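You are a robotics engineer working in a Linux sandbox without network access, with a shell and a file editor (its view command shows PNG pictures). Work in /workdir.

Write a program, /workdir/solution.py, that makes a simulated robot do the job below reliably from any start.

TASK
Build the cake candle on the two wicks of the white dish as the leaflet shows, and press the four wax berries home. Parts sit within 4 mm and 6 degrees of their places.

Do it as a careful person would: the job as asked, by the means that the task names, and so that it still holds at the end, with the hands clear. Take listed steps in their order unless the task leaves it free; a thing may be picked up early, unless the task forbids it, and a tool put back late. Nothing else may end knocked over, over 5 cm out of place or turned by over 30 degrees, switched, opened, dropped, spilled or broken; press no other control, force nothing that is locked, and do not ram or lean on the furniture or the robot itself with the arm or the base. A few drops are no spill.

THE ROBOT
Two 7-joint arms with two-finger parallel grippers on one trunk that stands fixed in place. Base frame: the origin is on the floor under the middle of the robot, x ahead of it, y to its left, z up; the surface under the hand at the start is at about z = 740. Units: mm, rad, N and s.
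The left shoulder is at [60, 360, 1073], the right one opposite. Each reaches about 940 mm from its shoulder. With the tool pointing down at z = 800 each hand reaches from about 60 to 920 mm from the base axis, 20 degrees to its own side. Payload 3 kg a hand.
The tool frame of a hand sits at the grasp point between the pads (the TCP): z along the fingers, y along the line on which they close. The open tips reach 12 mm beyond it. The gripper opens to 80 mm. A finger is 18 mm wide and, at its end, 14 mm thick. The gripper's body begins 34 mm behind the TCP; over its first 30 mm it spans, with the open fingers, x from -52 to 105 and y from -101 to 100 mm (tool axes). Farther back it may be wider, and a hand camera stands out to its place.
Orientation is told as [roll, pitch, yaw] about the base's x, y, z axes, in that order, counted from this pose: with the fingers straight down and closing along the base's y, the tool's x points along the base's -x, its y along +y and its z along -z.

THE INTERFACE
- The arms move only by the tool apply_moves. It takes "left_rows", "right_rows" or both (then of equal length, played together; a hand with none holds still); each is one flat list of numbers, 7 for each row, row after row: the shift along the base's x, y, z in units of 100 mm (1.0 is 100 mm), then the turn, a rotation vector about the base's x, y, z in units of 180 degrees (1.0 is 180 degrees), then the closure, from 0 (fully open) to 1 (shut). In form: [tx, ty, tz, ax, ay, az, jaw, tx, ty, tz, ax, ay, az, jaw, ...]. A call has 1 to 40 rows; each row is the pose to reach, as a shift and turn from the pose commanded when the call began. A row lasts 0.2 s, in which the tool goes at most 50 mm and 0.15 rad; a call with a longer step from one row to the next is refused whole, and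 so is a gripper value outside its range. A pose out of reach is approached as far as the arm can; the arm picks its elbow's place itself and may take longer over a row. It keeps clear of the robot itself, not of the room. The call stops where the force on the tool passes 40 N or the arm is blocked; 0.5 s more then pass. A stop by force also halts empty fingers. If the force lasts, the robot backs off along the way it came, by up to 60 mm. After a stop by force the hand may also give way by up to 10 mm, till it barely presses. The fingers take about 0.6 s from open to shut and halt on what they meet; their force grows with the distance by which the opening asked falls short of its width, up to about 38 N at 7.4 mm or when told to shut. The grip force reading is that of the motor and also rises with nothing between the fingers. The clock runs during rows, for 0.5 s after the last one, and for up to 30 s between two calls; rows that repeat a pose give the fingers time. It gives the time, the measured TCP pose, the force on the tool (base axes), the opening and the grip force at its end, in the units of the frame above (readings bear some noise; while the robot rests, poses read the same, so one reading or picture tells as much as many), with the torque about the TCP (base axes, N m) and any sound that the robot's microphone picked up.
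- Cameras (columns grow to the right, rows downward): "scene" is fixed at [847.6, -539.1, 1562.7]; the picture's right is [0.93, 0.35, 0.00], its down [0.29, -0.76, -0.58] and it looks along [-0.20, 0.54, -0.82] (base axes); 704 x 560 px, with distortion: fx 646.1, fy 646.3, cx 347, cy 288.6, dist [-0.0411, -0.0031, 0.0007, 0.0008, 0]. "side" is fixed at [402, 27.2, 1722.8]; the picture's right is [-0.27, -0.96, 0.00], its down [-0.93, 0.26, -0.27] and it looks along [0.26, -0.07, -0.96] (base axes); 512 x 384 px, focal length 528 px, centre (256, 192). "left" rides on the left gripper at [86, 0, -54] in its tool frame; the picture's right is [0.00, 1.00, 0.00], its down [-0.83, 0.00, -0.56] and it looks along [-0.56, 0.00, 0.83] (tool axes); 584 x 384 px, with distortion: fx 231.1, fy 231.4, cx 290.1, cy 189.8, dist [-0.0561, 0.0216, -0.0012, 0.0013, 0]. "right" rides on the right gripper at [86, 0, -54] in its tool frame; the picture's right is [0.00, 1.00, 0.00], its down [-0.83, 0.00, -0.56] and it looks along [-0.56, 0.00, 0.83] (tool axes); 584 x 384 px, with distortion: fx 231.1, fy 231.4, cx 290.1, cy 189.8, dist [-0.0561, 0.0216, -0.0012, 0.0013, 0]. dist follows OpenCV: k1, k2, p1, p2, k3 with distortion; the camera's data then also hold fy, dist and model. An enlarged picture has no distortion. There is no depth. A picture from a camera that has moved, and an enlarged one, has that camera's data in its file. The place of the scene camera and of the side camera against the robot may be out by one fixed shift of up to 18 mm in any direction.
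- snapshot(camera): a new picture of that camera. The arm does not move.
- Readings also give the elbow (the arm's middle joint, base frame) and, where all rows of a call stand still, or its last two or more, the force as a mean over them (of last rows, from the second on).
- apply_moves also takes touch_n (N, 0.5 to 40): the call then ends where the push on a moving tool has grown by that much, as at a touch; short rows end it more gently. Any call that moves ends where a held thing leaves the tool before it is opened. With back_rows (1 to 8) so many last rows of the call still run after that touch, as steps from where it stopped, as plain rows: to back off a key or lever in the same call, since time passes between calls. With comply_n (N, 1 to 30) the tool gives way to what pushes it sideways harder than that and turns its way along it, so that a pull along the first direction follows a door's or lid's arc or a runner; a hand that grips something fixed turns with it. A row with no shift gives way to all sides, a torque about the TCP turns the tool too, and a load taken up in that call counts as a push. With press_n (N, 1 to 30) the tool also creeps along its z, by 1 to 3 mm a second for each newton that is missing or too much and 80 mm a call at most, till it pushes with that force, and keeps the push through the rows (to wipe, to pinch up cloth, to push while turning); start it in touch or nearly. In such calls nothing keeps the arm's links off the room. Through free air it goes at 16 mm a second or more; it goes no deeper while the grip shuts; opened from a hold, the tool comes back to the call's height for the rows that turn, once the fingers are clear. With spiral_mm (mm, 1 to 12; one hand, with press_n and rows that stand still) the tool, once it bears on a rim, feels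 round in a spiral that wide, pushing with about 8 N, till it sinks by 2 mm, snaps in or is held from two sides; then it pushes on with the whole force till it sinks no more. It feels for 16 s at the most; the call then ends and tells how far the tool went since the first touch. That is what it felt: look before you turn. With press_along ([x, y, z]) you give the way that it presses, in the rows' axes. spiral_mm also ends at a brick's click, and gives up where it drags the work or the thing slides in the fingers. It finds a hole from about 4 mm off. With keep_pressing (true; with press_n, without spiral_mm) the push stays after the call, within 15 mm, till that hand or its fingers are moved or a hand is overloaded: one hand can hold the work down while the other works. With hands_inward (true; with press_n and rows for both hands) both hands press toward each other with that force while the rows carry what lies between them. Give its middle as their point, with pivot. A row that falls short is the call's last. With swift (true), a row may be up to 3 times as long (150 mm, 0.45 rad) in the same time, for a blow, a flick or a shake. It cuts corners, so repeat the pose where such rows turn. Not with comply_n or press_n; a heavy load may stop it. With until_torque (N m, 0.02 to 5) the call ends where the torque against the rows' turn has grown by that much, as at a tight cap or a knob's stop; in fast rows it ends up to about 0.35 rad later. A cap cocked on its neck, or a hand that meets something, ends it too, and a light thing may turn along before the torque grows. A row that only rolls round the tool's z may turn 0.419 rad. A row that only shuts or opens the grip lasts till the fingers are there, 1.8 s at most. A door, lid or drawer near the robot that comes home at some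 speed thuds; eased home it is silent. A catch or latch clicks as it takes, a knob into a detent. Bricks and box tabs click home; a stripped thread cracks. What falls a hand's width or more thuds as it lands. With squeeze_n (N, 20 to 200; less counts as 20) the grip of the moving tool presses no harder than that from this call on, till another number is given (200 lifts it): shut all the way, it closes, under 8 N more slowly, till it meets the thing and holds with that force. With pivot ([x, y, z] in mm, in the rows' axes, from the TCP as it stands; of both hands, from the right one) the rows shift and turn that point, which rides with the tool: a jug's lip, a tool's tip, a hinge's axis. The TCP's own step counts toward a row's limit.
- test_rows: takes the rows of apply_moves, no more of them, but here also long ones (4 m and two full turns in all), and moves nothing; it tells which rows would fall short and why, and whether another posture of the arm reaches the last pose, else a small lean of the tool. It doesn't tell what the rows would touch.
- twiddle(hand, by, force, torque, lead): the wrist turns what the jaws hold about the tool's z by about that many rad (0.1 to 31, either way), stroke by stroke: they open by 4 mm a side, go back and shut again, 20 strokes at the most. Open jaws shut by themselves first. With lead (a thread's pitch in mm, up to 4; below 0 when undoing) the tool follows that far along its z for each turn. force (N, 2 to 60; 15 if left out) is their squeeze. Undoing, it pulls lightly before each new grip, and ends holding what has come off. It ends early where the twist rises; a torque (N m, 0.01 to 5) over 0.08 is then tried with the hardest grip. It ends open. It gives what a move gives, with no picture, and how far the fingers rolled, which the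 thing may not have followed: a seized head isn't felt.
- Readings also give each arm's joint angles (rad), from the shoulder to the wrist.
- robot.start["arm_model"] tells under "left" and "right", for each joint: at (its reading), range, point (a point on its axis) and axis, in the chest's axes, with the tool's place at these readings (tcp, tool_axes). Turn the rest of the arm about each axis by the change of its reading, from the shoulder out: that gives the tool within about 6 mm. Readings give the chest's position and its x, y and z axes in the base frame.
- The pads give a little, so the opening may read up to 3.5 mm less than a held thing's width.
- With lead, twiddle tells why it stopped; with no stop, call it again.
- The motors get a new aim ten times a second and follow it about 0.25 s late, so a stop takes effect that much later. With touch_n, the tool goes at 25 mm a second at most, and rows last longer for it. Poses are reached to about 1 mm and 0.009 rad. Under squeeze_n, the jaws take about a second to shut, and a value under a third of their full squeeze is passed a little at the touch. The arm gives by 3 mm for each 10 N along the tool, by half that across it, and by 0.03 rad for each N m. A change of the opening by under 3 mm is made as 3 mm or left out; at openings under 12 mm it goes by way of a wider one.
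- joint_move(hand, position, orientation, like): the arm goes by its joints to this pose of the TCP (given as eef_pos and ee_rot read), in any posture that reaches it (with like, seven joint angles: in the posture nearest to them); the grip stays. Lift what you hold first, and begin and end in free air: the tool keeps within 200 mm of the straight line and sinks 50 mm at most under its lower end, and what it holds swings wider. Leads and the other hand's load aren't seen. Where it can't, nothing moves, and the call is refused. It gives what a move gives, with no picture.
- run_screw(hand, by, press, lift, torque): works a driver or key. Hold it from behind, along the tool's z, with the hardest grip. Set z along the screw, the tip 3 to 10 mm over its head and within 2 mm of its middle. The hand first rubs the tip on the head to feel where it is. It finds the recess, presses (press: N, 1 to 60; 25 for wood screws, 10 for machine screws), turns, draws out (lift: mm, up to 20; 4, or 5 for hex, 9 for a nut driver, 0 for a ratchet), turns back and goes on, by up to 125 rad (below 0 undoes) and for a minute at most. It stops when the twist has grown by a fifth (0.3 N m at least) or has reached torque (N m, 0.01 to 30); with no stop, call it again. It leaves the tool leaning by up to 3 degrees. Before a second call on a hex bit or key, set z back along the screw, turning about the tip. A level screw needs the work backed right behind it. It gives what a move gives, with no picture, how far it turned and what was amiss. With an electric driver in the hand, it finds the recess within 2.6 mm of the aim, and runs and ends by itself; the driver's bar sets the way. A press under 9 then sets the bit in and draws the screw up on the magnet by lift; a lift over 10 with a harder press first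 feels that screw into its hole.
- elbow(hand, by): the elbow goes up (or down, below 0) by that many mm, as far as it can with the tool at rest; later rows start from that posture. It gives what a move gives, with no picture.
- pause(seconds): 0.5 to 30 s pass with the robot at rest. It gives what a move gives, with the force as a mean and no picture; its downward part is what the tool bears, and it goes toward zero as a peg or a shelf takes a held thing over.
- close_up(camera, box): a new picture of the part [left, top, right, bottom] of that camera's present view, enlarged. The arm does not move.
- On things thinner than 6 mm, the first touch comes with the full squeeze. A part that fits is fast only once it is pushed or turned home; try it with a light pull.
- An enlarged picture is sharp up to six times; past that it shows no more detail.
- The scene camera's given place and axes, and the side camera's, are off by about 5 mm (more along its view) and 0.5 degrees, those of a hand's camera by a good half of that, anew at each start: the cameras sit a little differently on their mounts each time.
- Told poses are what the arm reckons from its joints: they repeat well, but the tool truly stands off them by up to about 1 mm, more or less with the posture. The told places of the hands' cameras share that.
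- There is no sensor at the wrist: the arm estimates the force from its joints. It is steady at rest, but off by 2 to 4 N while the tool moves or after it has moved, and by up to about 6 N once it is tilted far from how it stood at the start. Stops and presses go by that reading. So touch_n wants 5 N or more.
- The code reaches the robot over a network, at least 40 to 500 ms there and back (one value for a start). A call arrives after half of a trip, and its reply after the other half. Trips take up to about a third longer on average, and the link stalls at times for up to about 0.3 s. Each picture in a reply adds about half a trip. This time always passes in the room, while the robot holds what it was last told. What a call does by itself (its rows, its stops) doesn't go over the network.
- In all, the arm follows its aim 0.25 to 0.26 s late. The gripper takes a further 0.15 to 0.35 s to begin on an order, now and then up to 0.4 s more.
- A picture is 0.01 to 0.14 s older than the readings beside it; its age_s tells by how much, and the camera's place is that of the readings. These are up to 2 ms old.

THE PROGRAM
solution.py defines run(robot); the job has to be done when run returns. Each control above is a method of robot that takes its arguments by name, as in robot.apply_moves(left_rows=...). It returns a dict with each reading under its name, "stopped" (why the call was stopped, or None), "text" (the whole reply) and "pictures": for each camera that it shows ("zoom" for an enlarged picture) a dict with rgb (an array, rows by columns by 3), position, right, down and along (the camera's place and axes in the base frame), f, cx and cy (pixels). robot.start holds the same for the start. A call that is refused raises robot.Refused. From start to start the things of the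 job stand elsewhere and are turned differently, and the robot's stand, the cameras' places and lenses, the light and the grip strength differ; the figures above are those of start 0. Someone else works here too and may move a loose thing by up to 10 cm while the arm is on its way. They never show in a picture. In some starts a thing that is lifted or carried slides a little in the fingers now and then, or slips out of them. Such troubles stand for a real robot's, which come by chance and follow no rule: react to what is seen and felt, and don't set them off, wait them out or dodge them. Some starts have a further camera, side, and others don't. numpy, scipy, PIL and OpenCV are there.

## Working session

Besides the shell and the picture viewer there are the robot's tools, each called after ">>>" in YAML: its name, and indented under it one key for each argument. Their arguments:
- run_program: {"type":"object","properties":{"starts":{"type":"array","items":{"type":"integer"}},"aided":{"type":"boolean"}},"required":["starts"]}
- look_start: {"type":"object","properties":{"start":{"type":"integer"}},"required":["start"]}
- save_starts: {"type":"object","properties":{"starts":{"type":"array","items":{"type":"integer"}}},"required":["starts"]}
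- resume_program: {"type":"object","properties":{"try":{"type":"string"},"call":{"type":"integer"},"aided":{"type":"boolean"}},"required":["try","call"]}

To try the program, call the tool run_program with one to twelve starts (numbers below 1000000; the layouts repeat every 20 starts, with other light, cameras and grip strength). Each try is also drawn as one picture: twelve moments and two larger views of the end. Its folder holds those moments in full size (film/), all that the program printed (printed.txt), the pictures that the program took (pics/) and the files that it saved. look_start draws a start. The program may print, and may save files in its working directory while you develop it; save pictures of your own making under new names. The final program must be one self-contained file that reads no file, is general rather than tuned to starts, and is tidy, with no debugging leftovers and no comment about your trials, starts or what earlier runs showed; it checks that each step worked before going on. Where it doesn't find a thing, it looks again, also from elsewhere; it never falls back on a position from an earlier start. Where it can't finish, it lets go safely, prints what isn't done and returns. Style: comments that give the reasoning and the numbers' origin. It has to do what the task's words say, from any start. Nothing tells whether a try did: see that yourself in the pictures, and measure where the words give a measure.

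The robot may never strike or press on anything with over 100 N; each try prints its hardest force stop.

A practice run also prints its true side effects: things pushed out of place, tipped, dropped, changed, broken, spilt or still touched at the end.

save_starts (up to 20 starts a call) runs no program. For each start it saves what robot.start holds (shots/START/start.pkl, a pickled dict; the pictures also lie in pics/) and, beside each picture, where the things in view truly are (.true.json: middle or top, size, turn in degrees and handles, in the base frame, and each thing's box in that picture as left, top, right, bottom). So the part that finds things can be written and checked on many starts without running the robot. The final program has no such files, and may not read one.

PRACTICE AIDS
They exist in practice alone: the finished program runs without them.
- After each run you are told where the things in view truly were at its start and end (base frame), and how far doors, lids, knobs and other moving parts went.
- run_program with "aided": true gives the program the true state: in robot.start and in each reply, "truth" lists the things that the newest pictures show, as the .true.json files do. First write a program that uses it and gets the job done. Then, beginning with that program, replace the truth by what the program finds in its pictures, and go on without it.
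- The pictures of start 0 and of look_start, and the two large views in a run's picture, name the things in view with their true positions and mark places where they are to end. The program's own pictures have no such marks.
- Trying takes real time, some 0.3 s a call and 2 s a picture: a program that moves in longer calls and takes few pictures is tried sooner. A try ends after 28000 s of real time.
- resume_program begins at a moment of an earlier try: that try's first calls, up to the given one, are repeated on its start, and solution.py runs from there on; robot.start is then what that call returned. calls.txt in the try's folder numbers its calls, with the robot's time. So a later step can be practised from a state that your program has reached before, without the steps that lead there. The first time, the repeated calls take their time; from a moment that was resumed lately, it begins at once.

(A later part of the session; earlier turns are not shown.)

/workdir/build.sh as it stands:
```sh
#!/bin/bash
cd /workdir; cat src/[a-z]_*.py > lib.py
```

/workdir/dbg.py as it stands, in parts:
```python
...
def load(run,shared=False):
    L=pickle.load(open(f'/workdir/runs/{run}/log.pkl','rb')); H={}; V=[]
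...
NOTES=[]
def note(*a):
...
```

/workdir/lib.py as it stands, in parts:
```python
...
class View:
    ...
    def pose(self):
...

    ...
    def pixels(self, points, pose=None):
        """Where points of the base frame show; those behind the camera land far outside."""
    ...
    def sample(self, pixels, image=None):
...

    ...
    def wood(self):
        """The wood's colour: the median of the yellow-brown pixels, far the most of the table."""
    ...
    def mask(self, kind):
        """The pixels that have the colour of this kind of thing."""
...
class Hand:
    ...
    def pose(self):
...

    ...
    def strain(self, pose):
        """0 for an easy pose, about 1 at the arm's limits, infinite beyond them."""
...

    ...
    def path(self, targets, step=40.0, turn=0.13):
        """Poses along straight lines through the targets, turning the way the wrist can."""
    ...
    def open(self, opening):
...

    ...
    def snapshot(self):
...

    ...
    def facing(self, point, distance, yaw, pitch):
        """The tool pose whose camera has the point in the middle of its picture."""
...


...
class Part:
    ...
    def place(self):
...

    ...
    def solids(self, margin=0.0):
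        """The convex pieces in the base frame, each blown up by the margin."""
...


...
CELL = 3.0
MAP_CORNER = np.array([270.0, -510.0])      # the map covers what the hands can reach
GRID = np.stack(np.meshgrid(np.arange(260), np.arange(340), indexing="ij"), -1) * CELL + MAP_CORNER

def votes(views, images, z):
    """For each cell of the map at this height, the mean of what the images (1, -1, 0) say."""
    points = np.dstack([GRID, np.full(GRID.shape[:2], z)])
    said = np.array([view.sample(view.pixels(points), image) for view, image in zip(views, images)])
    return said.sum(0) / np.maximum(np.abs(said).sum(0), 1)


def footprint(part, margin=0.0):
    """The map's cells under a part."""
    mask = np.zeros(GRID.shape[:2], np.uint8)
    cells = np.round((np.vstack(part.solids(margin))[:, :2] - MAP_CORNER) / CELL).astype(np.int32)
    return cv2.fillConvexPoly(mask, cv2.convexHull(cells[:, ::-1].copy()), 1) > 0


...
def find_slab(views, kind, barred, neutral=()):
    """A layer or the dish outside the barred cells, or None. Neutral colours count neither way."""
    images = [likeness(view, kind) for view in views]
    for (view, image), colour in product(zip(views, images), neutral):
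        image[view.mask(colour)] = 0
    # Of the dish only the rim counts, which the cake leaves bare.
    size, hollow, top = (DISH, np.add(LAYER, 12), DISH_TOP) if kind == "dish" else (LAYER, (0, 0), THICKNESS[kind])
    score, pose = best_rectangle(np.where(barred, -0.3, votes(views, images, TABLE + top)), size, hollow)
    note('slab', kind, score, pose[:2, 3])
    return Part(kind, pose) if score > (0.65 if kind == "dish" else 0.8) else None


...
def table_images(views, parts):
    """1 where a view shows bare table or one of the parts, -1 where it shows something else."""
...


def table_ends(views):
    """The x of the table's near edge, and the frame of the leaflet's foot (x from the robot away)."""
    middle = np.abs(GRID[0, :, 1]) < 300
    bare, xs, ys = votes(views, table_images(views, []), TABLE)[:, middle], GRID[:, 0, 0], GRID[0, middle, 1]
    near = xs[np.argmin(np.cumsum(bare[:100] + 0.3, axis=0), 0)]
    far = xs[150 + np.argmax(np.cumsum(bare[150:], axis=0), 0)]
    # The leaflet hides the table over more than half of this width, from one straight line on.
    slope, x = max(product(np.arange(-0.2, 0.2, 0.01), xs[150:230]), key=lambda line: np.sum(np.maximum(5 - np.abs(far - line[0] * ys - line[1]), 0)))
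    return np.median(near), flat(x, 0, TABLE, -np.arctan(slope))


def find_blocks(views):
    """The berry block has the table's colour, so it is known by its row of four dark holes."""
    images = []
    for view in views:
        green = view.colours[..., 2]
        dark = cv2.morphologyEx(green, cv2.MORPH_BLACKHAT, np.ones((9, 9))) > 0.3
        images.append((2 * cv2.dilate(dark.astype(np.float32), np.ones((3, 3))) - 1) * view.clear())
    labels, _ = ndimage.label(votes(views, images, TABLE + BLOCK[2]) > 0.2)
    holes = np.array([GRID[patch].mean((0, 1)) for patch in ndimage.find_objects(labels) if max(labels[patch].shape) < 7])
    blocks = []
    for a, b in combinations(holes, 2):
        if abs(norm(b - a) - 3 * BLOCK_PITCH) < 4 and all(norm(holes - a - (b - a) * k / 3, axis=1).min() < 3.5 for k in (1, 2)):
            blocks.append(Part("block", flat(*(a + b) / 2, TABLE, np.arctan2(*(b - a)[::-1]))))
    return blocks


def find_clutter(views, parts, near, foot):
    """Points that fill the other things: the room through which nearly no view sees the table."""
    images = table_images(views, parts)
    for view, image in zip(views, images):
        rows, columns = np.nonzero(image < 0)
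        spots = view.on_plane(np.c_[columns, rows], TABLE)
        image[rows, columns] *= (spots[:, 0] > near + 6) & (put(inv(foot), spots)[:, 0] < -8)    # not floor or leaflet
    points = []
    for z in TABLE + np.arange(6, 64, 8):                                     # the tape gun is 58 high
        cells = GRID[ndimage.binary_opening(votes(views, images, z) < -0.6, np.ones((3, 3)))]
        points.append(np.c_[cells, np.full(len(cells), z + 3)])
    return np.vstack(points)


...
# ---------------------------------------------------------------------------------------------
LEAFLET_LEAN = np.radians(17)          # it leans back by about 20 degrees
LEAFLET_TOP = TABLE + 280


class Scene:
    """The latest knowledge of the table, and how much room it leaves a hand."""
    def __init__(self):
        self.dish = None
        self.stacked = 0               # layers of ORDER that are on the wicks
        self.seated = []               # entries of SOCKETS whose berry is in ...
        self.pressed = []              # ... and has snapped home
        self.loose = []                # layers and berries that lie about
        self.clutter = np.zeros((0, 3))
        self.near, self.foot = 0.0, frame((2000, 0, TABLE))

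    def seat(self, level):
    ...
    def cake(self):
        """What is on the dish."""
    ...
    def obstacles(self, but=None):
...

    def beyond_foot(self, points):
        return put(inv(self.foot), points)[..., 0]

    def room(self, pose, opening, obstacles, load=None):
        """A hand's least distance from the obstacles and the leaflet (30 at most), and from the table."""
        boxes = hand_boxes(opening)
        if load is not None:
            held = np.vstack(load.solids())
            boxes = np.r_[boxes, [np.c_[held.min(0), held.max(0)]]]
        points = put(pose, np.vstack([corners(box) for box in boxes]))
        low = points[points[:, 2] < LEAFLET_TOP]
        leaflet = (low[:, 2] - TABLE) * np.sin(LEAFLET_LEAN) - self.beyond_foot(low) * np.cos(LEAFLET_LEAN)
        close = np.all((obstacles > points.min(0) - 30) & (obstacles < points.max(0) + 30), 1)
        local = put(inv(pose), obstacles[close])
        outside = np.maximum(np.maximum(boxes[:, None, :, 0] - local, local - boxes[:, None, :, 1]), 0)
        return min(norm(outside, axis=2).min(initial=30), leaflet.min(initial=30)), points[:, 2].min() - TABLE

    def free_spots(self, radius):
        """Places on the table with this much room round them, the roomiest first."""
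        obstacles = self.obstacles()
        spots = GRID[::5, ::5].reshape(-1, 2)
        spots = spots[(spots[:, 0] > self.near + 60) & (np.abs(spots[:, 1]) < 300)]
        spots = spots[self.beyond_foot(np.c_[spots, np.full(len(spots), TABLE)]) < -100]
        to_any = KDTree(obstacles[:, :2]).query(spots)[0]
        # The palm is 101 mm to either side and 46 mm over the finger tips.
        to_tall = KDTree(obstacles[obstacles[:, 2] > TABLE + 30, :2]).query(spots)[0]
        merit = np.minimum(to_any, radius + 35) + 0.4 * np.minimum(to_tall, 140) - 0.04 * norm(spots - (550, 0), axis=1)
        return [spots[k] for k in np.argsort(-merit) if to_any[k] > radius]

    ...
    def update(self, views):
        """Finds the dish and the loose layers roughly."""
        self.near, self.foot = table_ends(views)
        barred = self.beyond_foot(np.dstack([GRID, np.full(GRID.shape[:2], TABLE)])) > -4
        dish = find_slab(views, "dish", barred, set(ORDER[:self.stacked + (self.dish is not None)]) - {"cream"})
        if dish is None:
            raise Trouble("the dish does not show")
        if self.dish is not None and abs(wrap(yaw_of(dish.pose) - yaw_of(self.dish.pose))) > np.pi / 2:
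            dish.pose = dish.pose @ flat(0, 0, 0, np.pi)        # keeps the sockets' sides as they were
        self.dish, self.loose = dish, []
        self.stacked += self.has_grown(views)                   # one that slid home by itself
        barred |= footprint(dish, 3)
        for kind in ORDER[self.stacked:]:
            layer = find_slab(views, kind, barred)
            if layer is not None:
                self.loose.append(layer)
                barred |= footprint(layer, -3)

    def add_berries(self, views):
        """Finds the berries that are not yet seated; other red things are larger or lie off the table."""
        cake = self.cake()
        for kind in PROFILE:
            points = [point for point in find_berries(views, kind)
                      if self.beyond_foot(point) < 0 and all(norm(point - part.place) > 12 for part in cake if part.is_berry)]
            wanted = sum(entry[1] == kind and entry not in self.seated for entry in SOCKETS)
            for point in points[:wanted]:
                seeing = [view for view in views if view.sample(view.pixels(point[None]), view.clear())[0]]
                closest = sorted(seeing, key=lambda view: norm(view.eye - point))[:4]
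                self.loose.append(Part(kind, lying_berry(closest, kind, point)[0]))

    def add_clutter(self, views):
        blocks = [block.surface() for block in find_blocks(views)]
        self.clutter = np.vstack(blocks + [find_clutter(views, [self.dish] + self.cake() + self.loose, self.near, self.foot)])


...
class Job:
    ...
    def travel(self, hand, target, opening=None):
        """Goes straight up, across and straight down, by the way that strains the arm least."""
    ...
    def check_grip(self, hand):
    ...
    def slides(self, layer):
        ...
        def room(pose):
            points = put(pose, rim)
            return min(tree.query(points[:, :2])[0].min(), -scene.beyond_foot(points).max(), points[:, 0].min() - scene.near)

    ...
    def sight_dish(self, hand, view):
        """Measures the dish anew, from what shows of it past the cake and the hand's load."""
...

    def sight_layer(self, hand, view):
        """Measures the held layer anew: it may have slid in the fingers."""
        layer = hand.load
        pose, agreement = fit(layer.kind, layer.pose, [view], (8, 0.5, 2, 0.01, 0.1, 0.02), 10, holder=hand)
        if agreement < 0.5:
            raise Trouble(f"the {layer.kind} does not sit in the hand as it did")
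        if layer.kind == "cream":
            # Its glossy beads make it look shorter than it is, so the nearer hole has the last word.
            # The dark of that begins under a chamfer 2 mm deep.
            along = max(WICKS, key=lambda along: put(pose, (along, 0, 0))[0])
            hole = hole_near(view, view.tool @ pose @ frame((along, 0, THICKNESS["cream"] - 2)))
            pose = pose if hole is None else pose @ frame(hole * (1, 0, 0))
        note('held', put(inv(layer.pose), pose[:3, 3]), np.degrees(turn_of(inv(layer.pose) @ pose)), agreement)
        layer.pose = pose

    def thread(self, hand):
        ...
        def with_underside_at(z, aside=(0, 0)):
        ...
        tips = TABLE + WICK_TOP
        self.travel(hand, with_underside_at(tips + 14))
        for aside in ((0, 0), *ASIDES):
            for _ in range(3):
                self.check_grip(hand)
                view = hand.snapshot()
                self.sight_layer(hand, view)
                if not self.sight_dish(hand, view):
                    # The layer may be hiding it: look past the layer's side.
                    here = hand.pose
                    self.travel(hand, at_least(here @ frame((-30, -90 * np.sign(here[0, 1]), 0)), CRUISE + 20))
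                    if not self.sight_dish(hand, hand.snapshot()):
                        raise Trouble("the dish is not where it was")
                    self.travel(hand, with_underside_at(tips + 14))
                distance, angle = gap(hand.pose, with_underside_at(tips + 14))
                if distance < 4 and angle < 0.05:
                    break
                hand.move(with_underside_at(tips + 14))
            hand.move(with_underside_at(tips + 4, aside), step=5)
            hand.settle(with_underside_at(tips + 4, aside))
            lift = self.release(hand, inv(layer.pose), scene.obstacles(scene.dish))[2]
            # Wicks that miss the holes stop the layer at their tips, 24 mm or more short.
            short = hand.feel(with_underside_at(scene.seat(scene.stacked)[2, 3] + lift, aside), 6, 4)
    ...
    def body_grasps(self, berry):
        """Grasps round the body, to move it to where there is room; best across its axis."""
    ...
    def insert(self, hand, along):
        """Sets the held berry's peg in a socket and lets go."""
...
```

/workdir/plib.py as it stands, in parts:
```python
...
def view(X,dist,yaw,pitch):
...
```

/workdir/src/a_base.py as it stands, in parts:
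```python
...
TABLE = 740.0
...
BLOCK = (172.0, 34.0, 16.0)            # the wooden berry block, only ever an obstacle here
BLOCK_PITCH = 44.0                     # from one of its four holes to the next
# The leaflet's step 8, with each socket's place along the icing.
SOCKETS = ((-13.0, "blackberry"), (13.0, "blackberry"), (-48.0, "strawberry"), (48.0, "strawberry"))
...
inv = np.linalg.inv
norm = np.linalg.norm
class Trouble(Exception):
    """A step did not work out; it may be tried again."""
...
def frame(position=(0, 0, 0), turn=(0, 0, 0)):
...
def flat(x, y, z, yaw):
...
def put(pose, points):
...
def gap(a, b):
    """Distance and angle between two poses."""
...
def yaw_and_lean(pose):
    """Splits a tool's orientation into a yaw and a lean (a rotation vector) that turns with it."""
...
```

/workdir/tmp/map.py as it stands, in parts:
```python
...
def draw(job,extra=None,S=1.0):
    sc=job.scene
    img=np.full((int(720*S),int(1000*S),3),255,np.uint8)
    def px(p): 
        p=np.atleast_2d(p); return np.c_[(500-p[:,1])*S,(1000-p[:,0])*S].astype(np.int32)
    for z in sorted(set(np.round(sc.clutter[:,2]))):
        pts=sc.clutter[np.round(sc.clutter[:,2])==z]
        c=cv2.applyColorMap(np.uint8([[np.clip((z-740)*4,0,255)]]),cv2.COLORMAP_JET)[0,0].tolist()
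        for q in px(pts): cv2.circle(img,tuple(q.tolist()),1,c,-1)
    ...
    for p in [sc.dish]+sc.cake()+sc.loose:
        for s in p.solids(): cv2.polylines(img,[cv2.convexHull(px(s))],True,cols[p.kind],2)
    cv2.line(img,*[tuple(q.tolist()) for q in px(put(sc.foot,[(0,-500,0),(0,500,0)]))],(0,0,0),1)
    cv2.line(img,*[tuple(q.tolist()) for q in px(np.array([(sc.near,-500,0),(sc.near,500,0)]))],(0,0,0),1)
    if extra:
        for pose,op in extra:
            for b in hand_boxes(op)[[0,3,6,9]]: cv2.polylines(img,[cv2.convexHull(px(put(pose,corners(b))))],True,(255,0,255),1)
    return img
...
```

View /workdir/tmp/s.png

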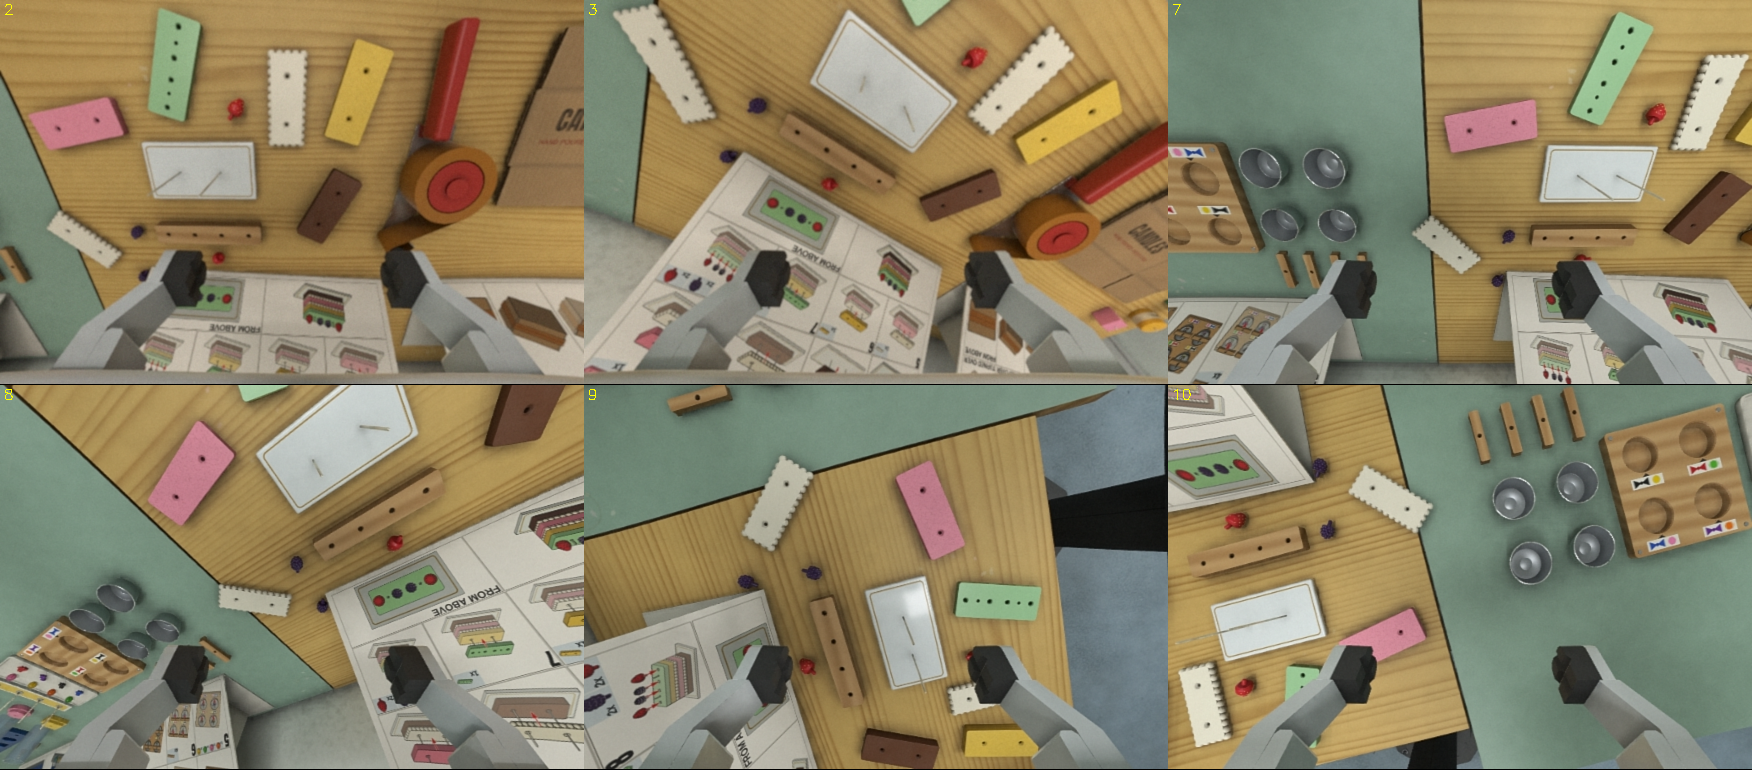

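```bash
cd /workdir && python - <<'E'
import json,glob,numpy as np
f=glob.glob('shots/14/**/*scene*.true.json',recursive=True)[0]
d=json.load(open(f)); print(type(d), (d[0] if isinstance(d,list) else {k:str(v)[:300] for k,v in d.items()}))
E
```

```text
<class 'dict'> {'time_s': '0.0', 'things': "[{'name': 'wicked cake dish', 'centre': [635.0, 35.0, 787.0], 'size': [162.0, 88.0, 95.0], 'yaw': -90.0, 'tilt': 0, 'foot_top_z': [740.0, 835.0], 'box': [336, 246, 408, 306]}, {'name': 'brown wax sponge', 'centre': [693.0, 227.0, 747.0], 'size': [120.0, 50.0, 14.0], 'yaw': 153.0, 'tilt': 0, 'foot_to"}
```

```bash
cd /workdir && cat > tmp/leaf.py <<'E'
import json,glob,numpy as np
for s in range(20):
    T={}
    for f in glob.glob(f'shots/{s}/**/*.true.json',recursive=True)+glob.glob(f'shots/{s+20}/**/*.true.json',recursive=True):
        for t in json.load(open(f))['things']:
            if 'centre' in t: T[(t['name'],tuple(np.round(np.array(t['centre'])/3)))]=t
    L={t['name'][:8]:([int(v) for v in t['centre']],[int(v) for v in t['size']],t.get('yaw')) for k,t in T.items() if 'leaflet' in k[0]}
    c=L.get('cake can')
    out=[]
    if c:
        a=np.radians(c[2]+90); R=np.array([[np.cos(a),np.sin(a)],[-np.sin(a),np.cos(a)]])
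        for k,t in T.items():
            if 'wax' in k[0]:
                p=R@(np.array(t['centre'][:2])-c[0][:2])
                if p[0]>-c[1][1]/2-(35 if 'berry' in k[0] else 80): out.append((k[0][4:9],int(p[0]+c[1][1]/2),int(p[1])))
    print(s,c,set(out), {k:v[0][:2] for k,v in L.items() if k!='cake can'})
E
python tmp/leaf.py
```

```text
0 None set() {}
1 None set() {}
2 None set() {}
3 ([900, 86, 873], [420, 193, 265], -89.0) {('straw', -30, -8)} {}
4 None set() {}
5 None set() {}
6 None set() {}
7 None set() {}
8 ([866, 44, 873], [420, 193, 265], -92.0) set() {}
9 None set() {}
10 None set() {}
11 ([887, -40, 873], [420, 193, 265], -91.0) set() {}
12 None set() {}
13 None set() {}
14 None set() {}
15 ([880, -19, 873], [420, 193, 265], -85.0) set() {}
16 ([901, 67, 873], [420, 193, 265], -89.0) set() {}
17 None set() {}
18 None set() {}
19 None set() {}
```

```bash
cd /workdir && grep -A14 "TROUBLE the fingers shut" runs/037_start59/notes.txt runs/034_start47/notes.txt -h | grep -E "measure|shut" | cut -c1-150; grep -h -B4 "TROUBLE the dish" runs/037_start69/notes.txt runs/034_start48/notes.txt | cut -c1-150; grep -h -A8 "TROUBLE the blackberry is not" runs/037_start5[58]/notes.txt | grep measure; cat > tmp/t59.py <<'E'
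import sys; sys.path.insert(0,'/workdir')
from lib import *
import dbg,pickle,re
ims=[]
for run in ('037_start59','037_start69','034_start48'):
    V=dbg.load(run); n=[int(l.split()[0]) for l in open(f'runs/{run}/notes.txt') if 'TROUBLE the dish' in l][0]
    for k in (n-1,n):
        v=V[k]; im=v.rgb[...,::-1].copy(); m=v.mask('dish'); im2=im.copy(); im2[m]=(0,0,255); print(run,k,v.hand.wood,v.wood())
        ims.append(np.hstack([im,im2])[::1])
out=np.vstack([np.hstack(ims[i:i+2]) for i in range(0,6,2)])
cv2.imwrite('tmp/s.png',cv2.resize(out,None,fx=0.75,fy=0.75,interpolation=cv2.INTER_AREA))
E
python tmp/t59.py
```

```text
49 c267 TROUBLE the fingers shut to 0 mm on the blackberry
61 c305 measure blackberry [457.4 85.0 750.6] [1.36 0.02] 88.0 0.84
61 c309 shut 17.6 21.2
32 c211 TROUBLE the fingers shut to 0 mm on the blackberry
44 c249 measure blackberry [466.6 185.0 750.3] [1.48 0.00] 87.7 0.86
44 c256 shut 17.7 20.1
12 c40 >> thread left
13 c44 held [-0.34 -0.58 0.18] [-0.02 0.23 0.06] 0.94
13 c44 dish [528.1 -179.8 740.0] [0.02 0.00] 0.21
14 c48 dish [528.3 -179.8 740.0] [0.24 0.00] 0.46
14 c48 TROUBLE the dish is not where it was
--
26 c158 >> thread left
27 c162 held [-0.06 0.15 -0.20] [-0.02 0.31 0.06] 0.80
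27 c162 dish [589.2 64.2 740.0] [0.00 0.00] 0.00
28 c166 dish [589.2 64.2 740.0] [0.00 0.00] 0.00
28 c166 TROUBLE the dish is not where it was
48 c250 measure blackberry [631.2 -110.3 750.8] [2.06 0.07] 88.1 0.84
50 c276 measure blackberry [510.0 -226.5 749.8] [3.03 0.34] 86.7 0.91
88 c480 measure blackberry [527.6 -68.4 750.2] [1.31 0.06] 85.5 0.90
90 c505 measure blackberry [419.3 -16.2 749.8] [1.10 0.04] 87.5 0.87
037_start59 20 [ 0.20310831 -0.51061964  4.9264536 ] [ 0.21085215 -0.5015483   4.8420596 ]
037_start59 21 [ 0.20310831 -0.51061964  4.9264536 ] [ 0.2088666 -0.5170536  4.9848924]
037_start69 13 [ 0.17843819 -0.52857494  4.8344994 ] [ 0.17933464 -0.539351    4.7937584 ]
037_start69 14 [ 0.17843819 -0.52857494  4.8344994 ] [ 0.17424393 -0.5355191   4.69777   ]
034_start48 27 [ 0.23063803 -0.51106215  4.9841213 ] [ 0.2195301  -0.49578142  5.0160174 ]
034_start48 28 [ 0.23063803 -0.51106215  4.9841213 ] [ 0.22020221 -0.5226908   5.067126  ]
```

View /workdir/tmp/s.png

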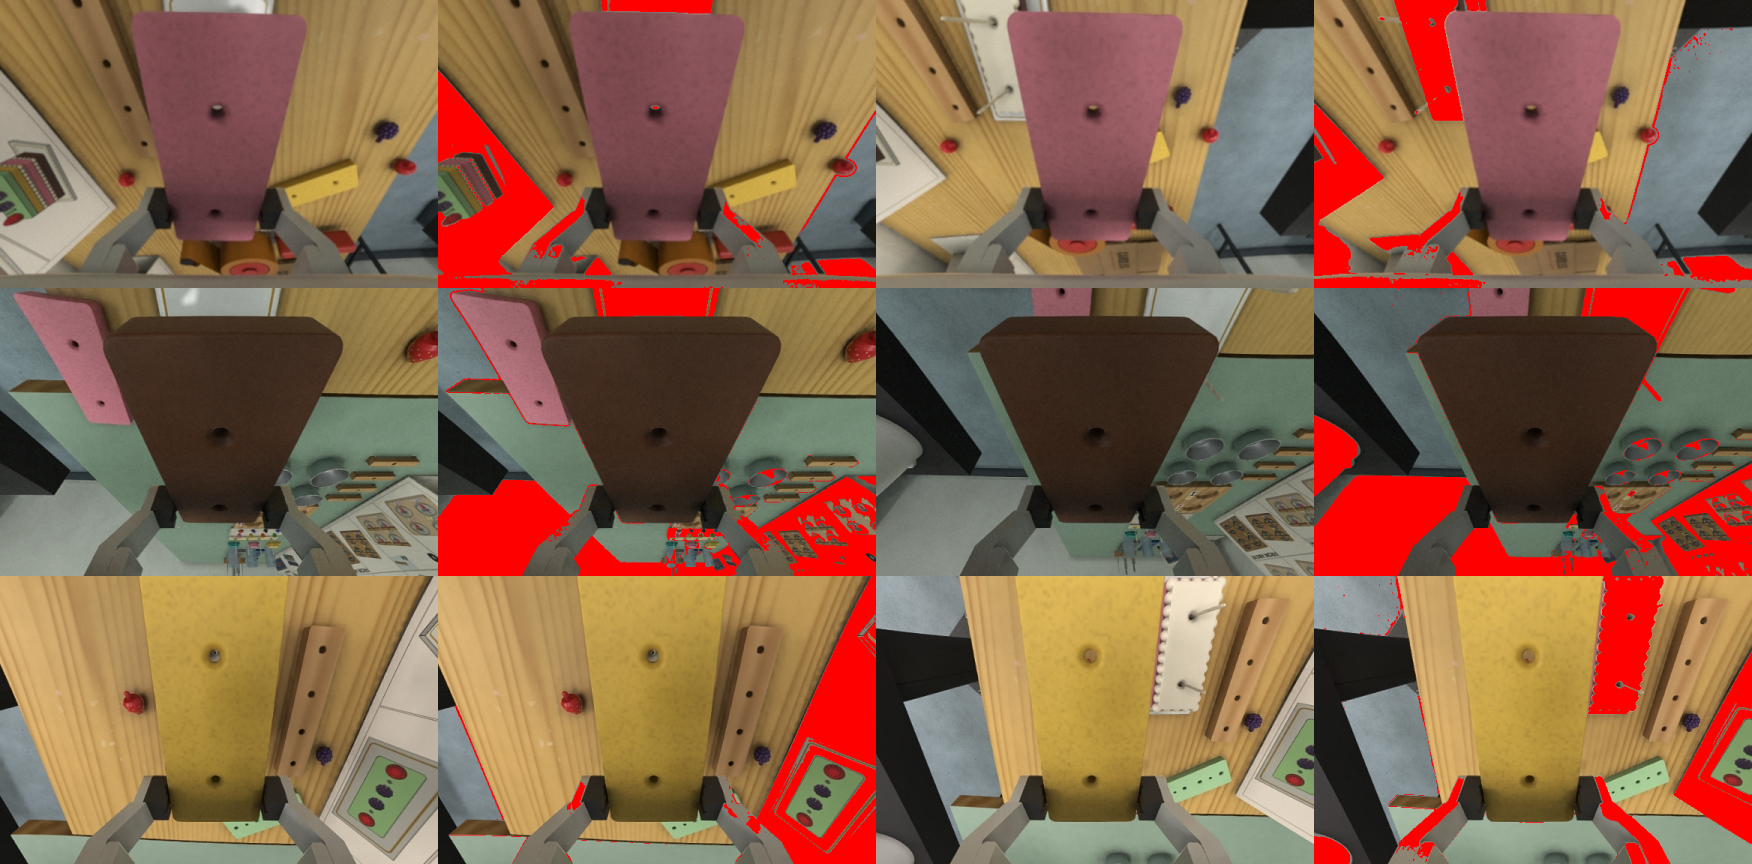

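```bash
cd /workdir && for r in 037_start59 034_start47; do grep -h "measure blackberry" runs/$r/notes.txt | cut -c1-100; done; sed -n 256,267p runs/037_start59/calls.txt; python tmp/sheet.py runs/037_start59 4 430 "[48,49,52,53]"
```

```text
49 c258 measure blackberry [475.1 -96.6 750.4] [1.19 0.01] 87.7 0.85
61 c305 measure blackberry [457.4 85.0 750.6] [1.36 0.02] 88.0 0.84
74 c399 measure blackberry [504.2 -178.1 749.2] [1.03 0.10] 87.5 0.84
32 c202 measure blackberry [644.4 -50.9 750.2] [1.45 0.08] 87.7 0.85
44 c249 measure blackberry [466.6 185.0 750.3] [1.48 0.00] 87.7 0.86
57 c351 measure blackberry [707.4 -97.1 750.0] [1.78 0.08] 88.7 0.72
256 354.5 s apply_moves
257 354.6 s close_up
258 355.7 s apply_moves
259 356.8 s apply_moves
260 359.1 s apply_moves
261 359.9 s apply_moves
262 360.7 s apply_moves
263 361.6 s apply_moves
264 363.6 s apply_moves
265 364.7 s pause
266 366.0 s apply_moves
267 367.1 s pause
```

View /workdir/tmp/s.png

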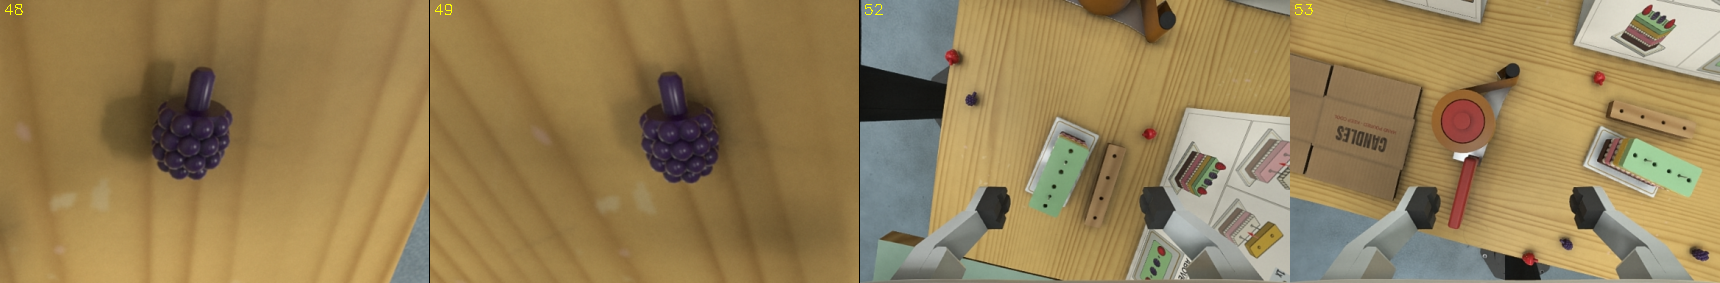

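```bash
cd /workdir && python - <<'E'
s=open('src/e_find.py').read()
old=s[s.index('def votes(views'):s.index('def footprint')]
s=s.replace(old,'''def cells(z):
    return np.dstack([GRID, np.full(GRID.shape[:2], z)])


def votes(views, images, points):
    """For each point, the mean of what the images (1, -1, or 0 for no say) show there."""
    said = np.array([view.sample(view.pixels(points), image) for view, image in zip(views, images)])
    return said.sum(0) / np.maximum(np.abs(said).sum(0), 1)


''')
s=s.replace("votes(views, images, TABLE + top)","votes(views, images, cells(TABLE + top))")
s=s.replace("votes(views, images, TABLE + BLOCK[2])","votes(views, images, cells(TABLE + BLOCK[2]))")
s=s.replace("        cells = GRID[ndimage.binary_opening(votes(views, images, z) < -0.6, np.ones((3, 3)))]\n        points.append(np.c_[cells, np.full(len(cells), z + 3)])",
"        points.append(cells(z + 3)[ndimage.binary_opening(votes(views, images, cells(z)) < -0.6, np.ones((3, 3)))])")
s=s.replace("    cells = np.round((np.vstack(part.solids(margin))[:, :2] - MAP_CORNER) / CELL).astype(np.int32)\n    return cv2.fillConvexPoly(mask, cv2.convexHull(cells[:, ::-1].copy()), 1) > 0",
"    indices = np.round((np.vstack(part.solids(margin))[:, :2] - MAP_CORNER) / CELL).astype(np.int32)\n    return cv2.fillConvexPoly(mask, cv2.convexHull(indices[:, ::-1].copy()), 1) > 0")
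old=s[s.index('def table_ends(views)'):s.index('def find_blocks')]
s=s.replace(old,'''class Borders:
    """The table's near edge, and the leaflets that stand like tents in a row along its far side."""

    SIDEWAYS = np.arange(-540, 541, CELL)

    def __init__(self, views):
        images, middle = table_images(views, []), np.abs(GRID[0, :, 1]) < 300
        bare, xs, ys = votes(views, images, cells(TABLE))[:, middle], GRID[:, 0, 0], GRID[0, middle, 1]
        self.near = np.median(xs[np.argmin(np.cumsum(bare[:100] + 0.3, axis=0), 0)])
        # The cake's leaflet hides the table over more than half of this width, from one straight line on.
        far = xs[150 + np.argmax(np.cumsum(bare[150:], axis=0), 0)]
        lines = product(np.arange(-0.2, 0.2, 0.01), xs[150:230])
        slope, x = max(lines, key=lambda line: np.sum(np.maximum(5 - np.abs(far - line[0] * ys - line[1]), 0)))
        self.foot = flat(x, 0, TABLE, -np.arctan(slope))
        # Between two leaflets most views see the table behind that line, and parts may lie there.
        strip = np.array([[(ahead, aside, 0) for aside in self.SIDEWAYS] for ahead in range(12, 150, 3)])
        seen = ndimage.uniform_filter(votes(views, images, put(self.foot, strip)), (5, 1)).max(0)
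        centre = min(range(-210, 211, 3), key=lambda centre: seen[np.abs(self.SIDEWAYS - centre) < LEAFLET[0] / 2].sum())
        self.standing = (np.abs(self.SIDEWAYS - centre) < LEAFLET[0] / 2 + 3) | ndimage.binary_opening(seen < 0.2, np.ones(30))
        note('leaflet', x, slope, centre, self.SIDEWAYS[:-1][np.diff(self.standing)])

    def beyond_foot(self, points):
        return put(inv(self.foot), points)[..., 0]

    def in_leaflet(self, points):
        local = put(inv(self.foot), points)
        return (local[..., 0] > -4) & (np.interp(local[..., 1], self.SIDEWAYS, self.standing) > 0.5)

    def surface(self):
        """Points on the leaflets' fronts and sides. They lean back by 20 degrees; 17 are on the safe side."""
        inset = np.tan(np.radians(17))
        sides = self.SIDEWAYS[self.standing & ~ndimage.binary_erosion(self.standing, border_value=1)]
        points = []
        for z in np.arange(0, LEAFLET[2] + 12, 6):
            points += [(z * inset, y, z) for y in self.SIDEWAYS[self.standing][::2]]
            points += [(x, y, z) for y in sides for x in np.arange(z * inset, LEAFLET[1] - z * inset, 6)]
        return put(self.foot, points)


''')
s=s.replace("def find_clutter(views, parts, near, foot):","def find_clutter(views, parts, borders):")
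s=s.replace("(spots[:, 0] > near + 6) & (put(inv(foot), spots)[:, 0] < -8)    # not floor or leaflet","(spots[:, 0] > borders.near + 6) & (borders.beyond_foot(spots) < -8)    # not floor or leaflet")
open('src/e_find.py','w').write(s)

s=open('src/a_base.py').read()
s=s.replace("# The leaflet's step 8","LEAFLET = (420.0, 193.0, 265.0)        # wide, deep and high\n# The leaflet's step 8")
open('src/a_base.py','w').write(s)

s=open('src/f_scene.py').read()
s=s.replace('''LEAFLET_LEAN = np.radians(17)          # it leans back by about 20 degrees
LEAFLET_TOP = TABLE + 280


''','')
s=s.replace('''        self.clutter = np.zeros((0, 3))
        self.near, self.foot = 0.0, frame((2000, 0, TABLE))
''','''        self.clutter = np.zeros((0, 3))    # points on all other things
        self.borders = None
''')
s=s.replace('''    def beyond_foot(self, points):
        return put(inv(self.foot), points)[..., 0]

''','')
s=s.replace("from the obstacles and the leaflet (30 at most)","from the obstacles (30 at most)")
s=s.replace('''        low = points[points[:, 2] < LEAFLET_TOP]
        leaflet = (low[:, 2] - TABLE) * np.sin(LEAFLET_LEAN) - self.beyond_foot(low) * np.cos(LEAFLET_LEAN)
''','')
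s=s.replace("return min(norm(outside, axis=2).min(initial=30), leaflet.min(initial=30)), points[:, 2].min() - TABLE","return norm(outside, axis=2).min(initial=30), points[:, 2].min() - TABLE")
s=s.replace('''        spots = GRID[::5, ::5].reshape(-1, 2)
        spots = spots[(spots[:, 0] > self.near + 60) & (np.abs(spots[:, 1]) < 300)]
        spots = spots[self.beyond_foot(np.c_[spots, np.full(len(spots), TABLE)]) < -100]
''','''        spots = cells(TABLE)[::5, ::5].reshape(-1, 3)
        spots = spots[(spots[:, 0] > self.borders.near + 60) & (self.borders.beyond_foot(spots) < -100) & (np.abs(spots[:, 1]) < 300), :2]
''')
s=s.replace('''        self.near, self.foot = table_ends(views)
        barred = self.beyond_foot(np.dstack([GRID, np.full(GRID.shape[:2], TABLE)])) > -4
''','''        self.borders = Borders(views)
        barred = self.borders.in_leaflet(cells(TABLE))
''')
s=s.replace("if self.beyond_foot(point) < 0 and all(","if not self.borders.in_leaflet(point) and all(")
s=s.replace("self.clutter = np.vstack(blocks + [find_clutter(views, [self.dish] + self.cake() + self.loose, self.near, self.foot)])",
"others = find_clutter(views, [self.dish] + self.cake() + self.loose, self.borders)\n        self.clutter = np.vstack([*blocks, others, self.borders.surface()])")
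open('src/f_scene.py','w').write(s)

s=open('src/g_job.py').read()
s=s.replace("return min(tree.query(points[:, :2])[0].min(), -scene.beyond_foot(points).max(), points[:, 0].min() - scene.near)","return min(tree.query(points[:, :2])[0].min(), points[:, 0].min() - scene.borders.near)")
old=s[s.index("                    # The layer may be hiding it"):s.index("                distance, angle = gap(hand.pose, with_underside_at(tips + 14))")]
s=s.replace(old,'''                    self.look_past_layer(hand)
                    self.travel(hand, with_underside_at(tips + 14))
''')
s=s.replace('''    def sight_layer(self, hand, view):''','''    def look_past_layer(self, hand):
        """Measures a dish that the held layer hides: from 240 mm, it shows whole 150 mm to one side."""
        yaw = np.degrees(yaw_and_lean(hand.pose)[0])
        for side in sorted((hand.pose[:3, 1], -hand.pose[:3, 1]), key=lambda side: side[0]):
            with suppress(Trouble):
                self.travel(hand, hand.facing(self.scene.dish.place + 150 * side, 240, yaw, 0))
                if self.sight_dish(hand, hand.snapshot()):
                    return
            self.check_grip(hand)
        raise Trouble("the dish is not where it was")

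    def sight_layer(self, hand, view):''')
open('src/g_job.py','w').write(s)
s=open('tmp/map.py').read()
s=s.replace("put(sc.foot,","put(sc.borders.foot,").replace("sc.near","sc.borders.near").replace("[0,3,6,9]","[0,3,6,10]")
open('tmp/map.py','w').write(s)
E
./build.sh; cat > tmp/t_scene.py <<'E'
import sys; sys.path.insert(0,'/workdir'); sys.path.insert(0,'/workdir/tmp')
from lib import *
import dbg,pickle,time,glob,lib
from map import draw
def first_survey(run):
    V=dbg.load(run); sv=V[2:12]
    for v in sv:
        w=[w for w in V if w.hand.name==v.hand.name][-1]; v.hand.mount=w.hand.mount; v.hand.wood=w.hand.wood
    return sv
if __name__=='__main__':
  for d in sorted(glob.glob('runs/03[147]_*')):
    run=d[5:]; sv=first_survey(run); t=time.time(); Borders(sv); print(run,dbg.NOTES[-1],round(time.time()-t,1))
E
python tmp/t_scene.py
```

```text
031_start40 -1 c0 leaflet 873.0 0.03 66 [-153.0 282.0] 0.2
031_start41 -1 c0 leaflet 927.0 -0.02 0 [-219.0 216.0] 0.2
031_start42 -1 c0 leaflet 879.0 -0.01 210 [-489.0 -291.0 -3.00 423.0] 0.2
031_start43 -1 c0 leaflet 807.0 -0.02 84 [-138.0 303.0] 0.2
034_start44 -1 c0 leaflet 864.0 0.00 -27 [-246.0 192.0] 0.2
034_start45 -1 c0 leaflet 876.0 0.00 -3 [-222.0 213.0] 0.2
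034_start46 -1 c0 leaflet 801.0 0.02 108 [-114.0 336.0] 0.2
034_start47 -1 c0 leaflet 882.0 -0.10 135 [-465.0 -306.0 -81.0 354.0] 0.2
034_start48 -1 c0 leaflet 768.0 0.05 48 [-174.0 270.0] 0.2
034_start49 -1 c0 leaflet 852.0 0.05 27 [-192.0 246.0] 0.2
034_start50 -1 c0 leaflet 825.0 0.02 84 [-138.0 303.0] 0.2
034_start51 -1 c0 leaflet 792.0 0.01 -39 [-261.0 180.0] 0.2
037_start52 -1 c0 leaflet 912.0 -0.01 87 [-129.0 306.0] 0.2
037_start53 -1 c0 leaflet 822.0 0.06 39 [-183.0 258.0] 0.2
037_start54 -1 c0 leaflet 825.0 0.05 123 [-99.0 348.0 420.0 531.0] 0.2
037_start55 -1 c0 leaflet 783.0 -0.10 -30 [-255.0 192.0] 0.2
037_start56 -1 c0 leaflet 807.0 -0.01 66 [-156.0 285.0] 0.2
037_start57 -1 c0 leaflet 819.0 -0.01 171 [-42.0 384.0] 0.2
037_start58 -1 c0 leaflet 828.0 -0.03 18 [-204.0 234.0] 0.2
037_start59 -1 c0 leaflet 855.0 -0.01 -36 [-261.0 180.0] 0.2
037_start65 -1 c0 leaflet 879.0 0.00 0 [-216.0 216.0] 0.2
037_start66 -1 c0 leaflet 798.0 0.02 108 [-111.0 330.0] 0.2
037_start69 -1 c0 leaflet 855.0 0.05 30 [-192.0 246.0] 0.2
```

```bash
cd /workdir && python - <<'E'
s=open('src/e_find.py').read()
old=s[s.index("        # Between two leaflets most views"):s.index('def find_blocks')]
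s=s.replace(old,'''        # Beside it parts may lie behind that line, as far back as most views see the table.
        depths = np.arange(0, LEAFLET[1], CELL)
        strip = put(self.foot, [[(depth, aside, 0) for aside in self.SIDEWAYS] for depth in depths])
        seen = ndimage.uniform_filter(votes(views, images, strip), (5, 1))
        spans = [np.abs(self.SIDEWAYS - centre) < LEAFLET[0] / 2 + 3 for centre in np.arange(-300, 301, CELL)]
        self.depths = ndimage.median_filter(np.max(depths[:, None] * (seen > 0.2), axis=0), 9)
        self.depths[min(spans, key=lambda span: seen[4:, span].max(0).sum())] = 0

    def beyond_foot(self, points):
        return put(inv(self.foot), points)[..., 0]

    def in_leaflet(self, points):
        local = put(inv(self.foot), points)
        return local[..., 0] > np.interp(local[..., 1], self.SIDEWAYS, self.depths) - 4

    def surface(self):
        """Points on the leaflets' fronts and sides. They lean back by 20 degrees; 17 are on the safe side."""
        deepest = ndimage.maximum_filter(self.depths, 3)
        feet = [(x, y, 0) for y, first, last in zip(self.SIDEWAYS, self.depths, deepest) for x in np.arange(first, last + 1, 6)]
        return np.vstack([put(self.foot, np.add(feet, (z * np.tan(np.radians(17)), 0, z))) for z in np.arange(0, LEAFLET[2] + 12, 8)])


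''')
open('src/e_find.py','w').write(s)
E
./build.sh; cat > tmp/t_scene2.py <<'E'
import sys; sys.path.insert(0,'/workdir'); sys.path.insert(0,'/workdir/tmp')
from t_scene import *
ims=[]
for run in sys.argv[1:]:
    sv=first_survey(run); sc=Scene(); sc.update(sv); sc.add_berries(sv); sc.add_clutter(sv)
    job=type('J',(),{'scene':sc}); print(run,len(sc.clutter),[p.kind[:2] for p in sc.loose])
    sc.clutter=sc.clutter[sc.clutter[:,2]<800]
    ims.append(draw(job,S=0.55))
cv2.imwrite('tmp/s.png',np.vstack([np.hstack(ims[i:i+3]) for i in range(0,len(ims),3)]))
E
python tmp/t_scene2.py 037_start54 031_start42 031_start40 034_start47 037_start57 037_start52
```

```text
037_start54 33509 ['br', 'cr', 'pi', 'cr', 'ye', 'gr', 'bl', 'bl', 'st', 'st']
031_start42 34608 ['br', 'cr', 'pi', 'cr', 'ye', 'gr', 'bl', 'bl', 'st', 'st']
031_start40 37102 ['br', 'cr', 'pi', 'cr', 'ye', 'gr', 'bl', 'bl', 'st', 'st']
034_start47 37616 ['br', 'cr', 'pi', 'cr', 'ye', 'gr', 'bl', 'bl', 'st', 'st']
037_start57 34448 ['br', 'cr', 'pi', 'cr', 'ye', 'gr', 'bl', 'bl', 'st', 'st']
037_start52 36532 ['br', 'cr', 'pi', 'cr', 'ye', 'gr', 'bl', 'bl', 'st', 'st']
```

View /workdir/tmp/s.png

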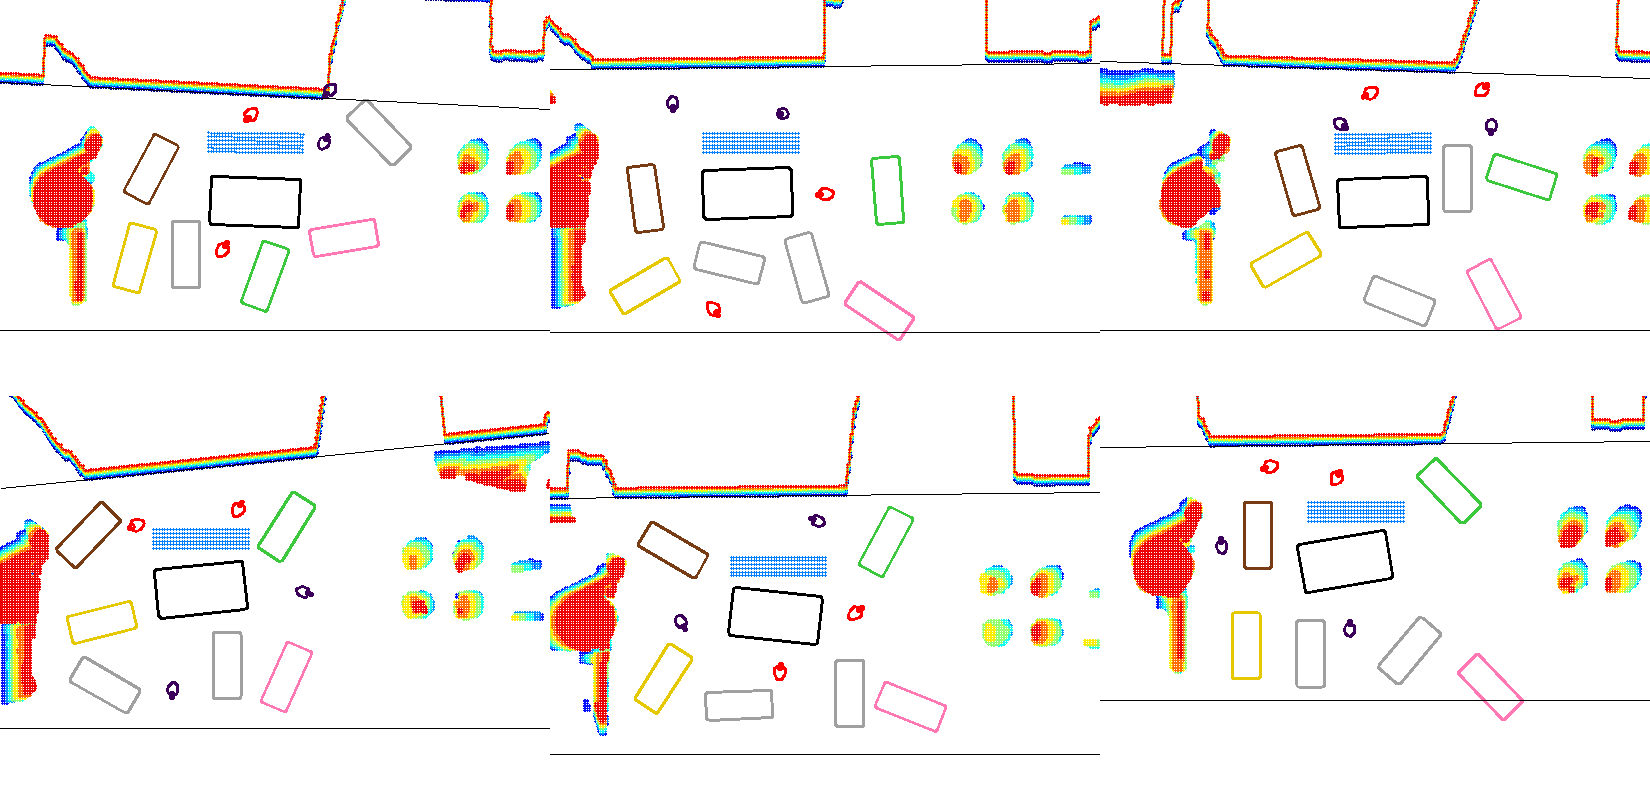

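```bash
cd /workdir && sed -i 's/np.max(depths\[:, None\] \* (seen > 0.2), axis=0)/np.max(depths[:, None] * (seen > -0.3), axis=0)/; s/as far back as most views see the table/as far back as a third of the views see the table/' src/e_find.py && ./build.sh && cat > tmp/t54b.py <<'E'
import sys; sys.path.insert(0,'/workdir'); sys.path.insert(0,'/workdir/tmp')
from t_scene import *
run='037_start54'
job=pickle.load(open(f'runs/{run}/state_26.pkl','rb'))
sv=first_survey(run); sc=job.scene=Scene(); sc.update(sv); sc.add_berries(sv); sc.add_clutter(sv)
b=max([p for p in sc.loose if p.kind=='blackberry'],key=lambda p:p.place[0]); print(b.place,b.pose[:3,2])
B=sc.borders; print(put(inv(B.foot),b.place)); k=np.abs(B.SIDEWAYS+95)<30; print(B.SIDEWAYS[k],B.depths[k])
sc.loose=[b]; sc.stacked=6
obs=sc.obstacles(b); t=time.time()
out=[]
for g in job.body_grasps(b):
    if np.isfinite(g.hand.strain(g.pose)):
        r=sc.room(g.pose,g.opening,obs); out.append((r[0],r[1],g.cost,g.hand.name,g.hand.strain(g.pose),np.degrees(yaw_and_lean(g.pose)[0]),*np.degrees(yaw_and_lean(g.pose)[1])))
print(len(out),time.time()-t)
for o in sorted(out,reverse=True)[:8]: print(dbg.fmt(list(o[:3])),o[3],dbg.fmt(list(o[4:])))
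E
python tmp/t54b.py; python tmp/sheet.py runs/037_start54 1 900 "[10]"; python - <<'E'
import cv2
i=cv2.imread('/workdir/tmp/s.png'); cv2.imwrite('/workdir/tmp/s.png',cv2.resize(i[40:240,120:360],None,fx=3,fy=3,interpolation=cv2.INTER_CUBIC))
E
```

```text
[ 836.30076126 -100.24633192  748.15352129] [ 0.77989721 -0.6251689   0.03040028]
[ 16.29272466 -99.55692538   8.15352129]
[-123. -120. -117. -114. -111. -108. -105. -102.  -99.  -96.  -93.  -90.
  -87.  -84.  -81.  -78.  -75.  -72.  -69.  -66.] [192. 192. 192. 192. 192. 192. 192. 192. 192. 192. 192. 192. 147.   0.
   0.   0.   0.   0.   0.   0.]
220 0.7622249126434326
[2.71 -3.97 8.62] right [0.73 -100.3 11.7 15.1 0.00]
[1.63 -5.85 8.12] right [0.76 -100.3 11.7 15.1 0.00]
[0.80 -8.22 7.50] right [0.79 -100.3 11.7 15.1 0.00]
[0.00 2.93 8.50] right [0.48 51.3 -0.00 -15.0 0.00]
[0.00 2.93 8.30] right [0.67 66.3 0.00 -15.0 0.00]
[0.00 2.93 8.30] right [1.17 -143.7 0.00 15.0 0.00]
[0.00 2.93 8.30] right [0.36 36.3 0.00 -15.0 0.00]
[0.00 2.93 7.75] right [0.43 -158.7 -0.00 15.0 0.00]
```

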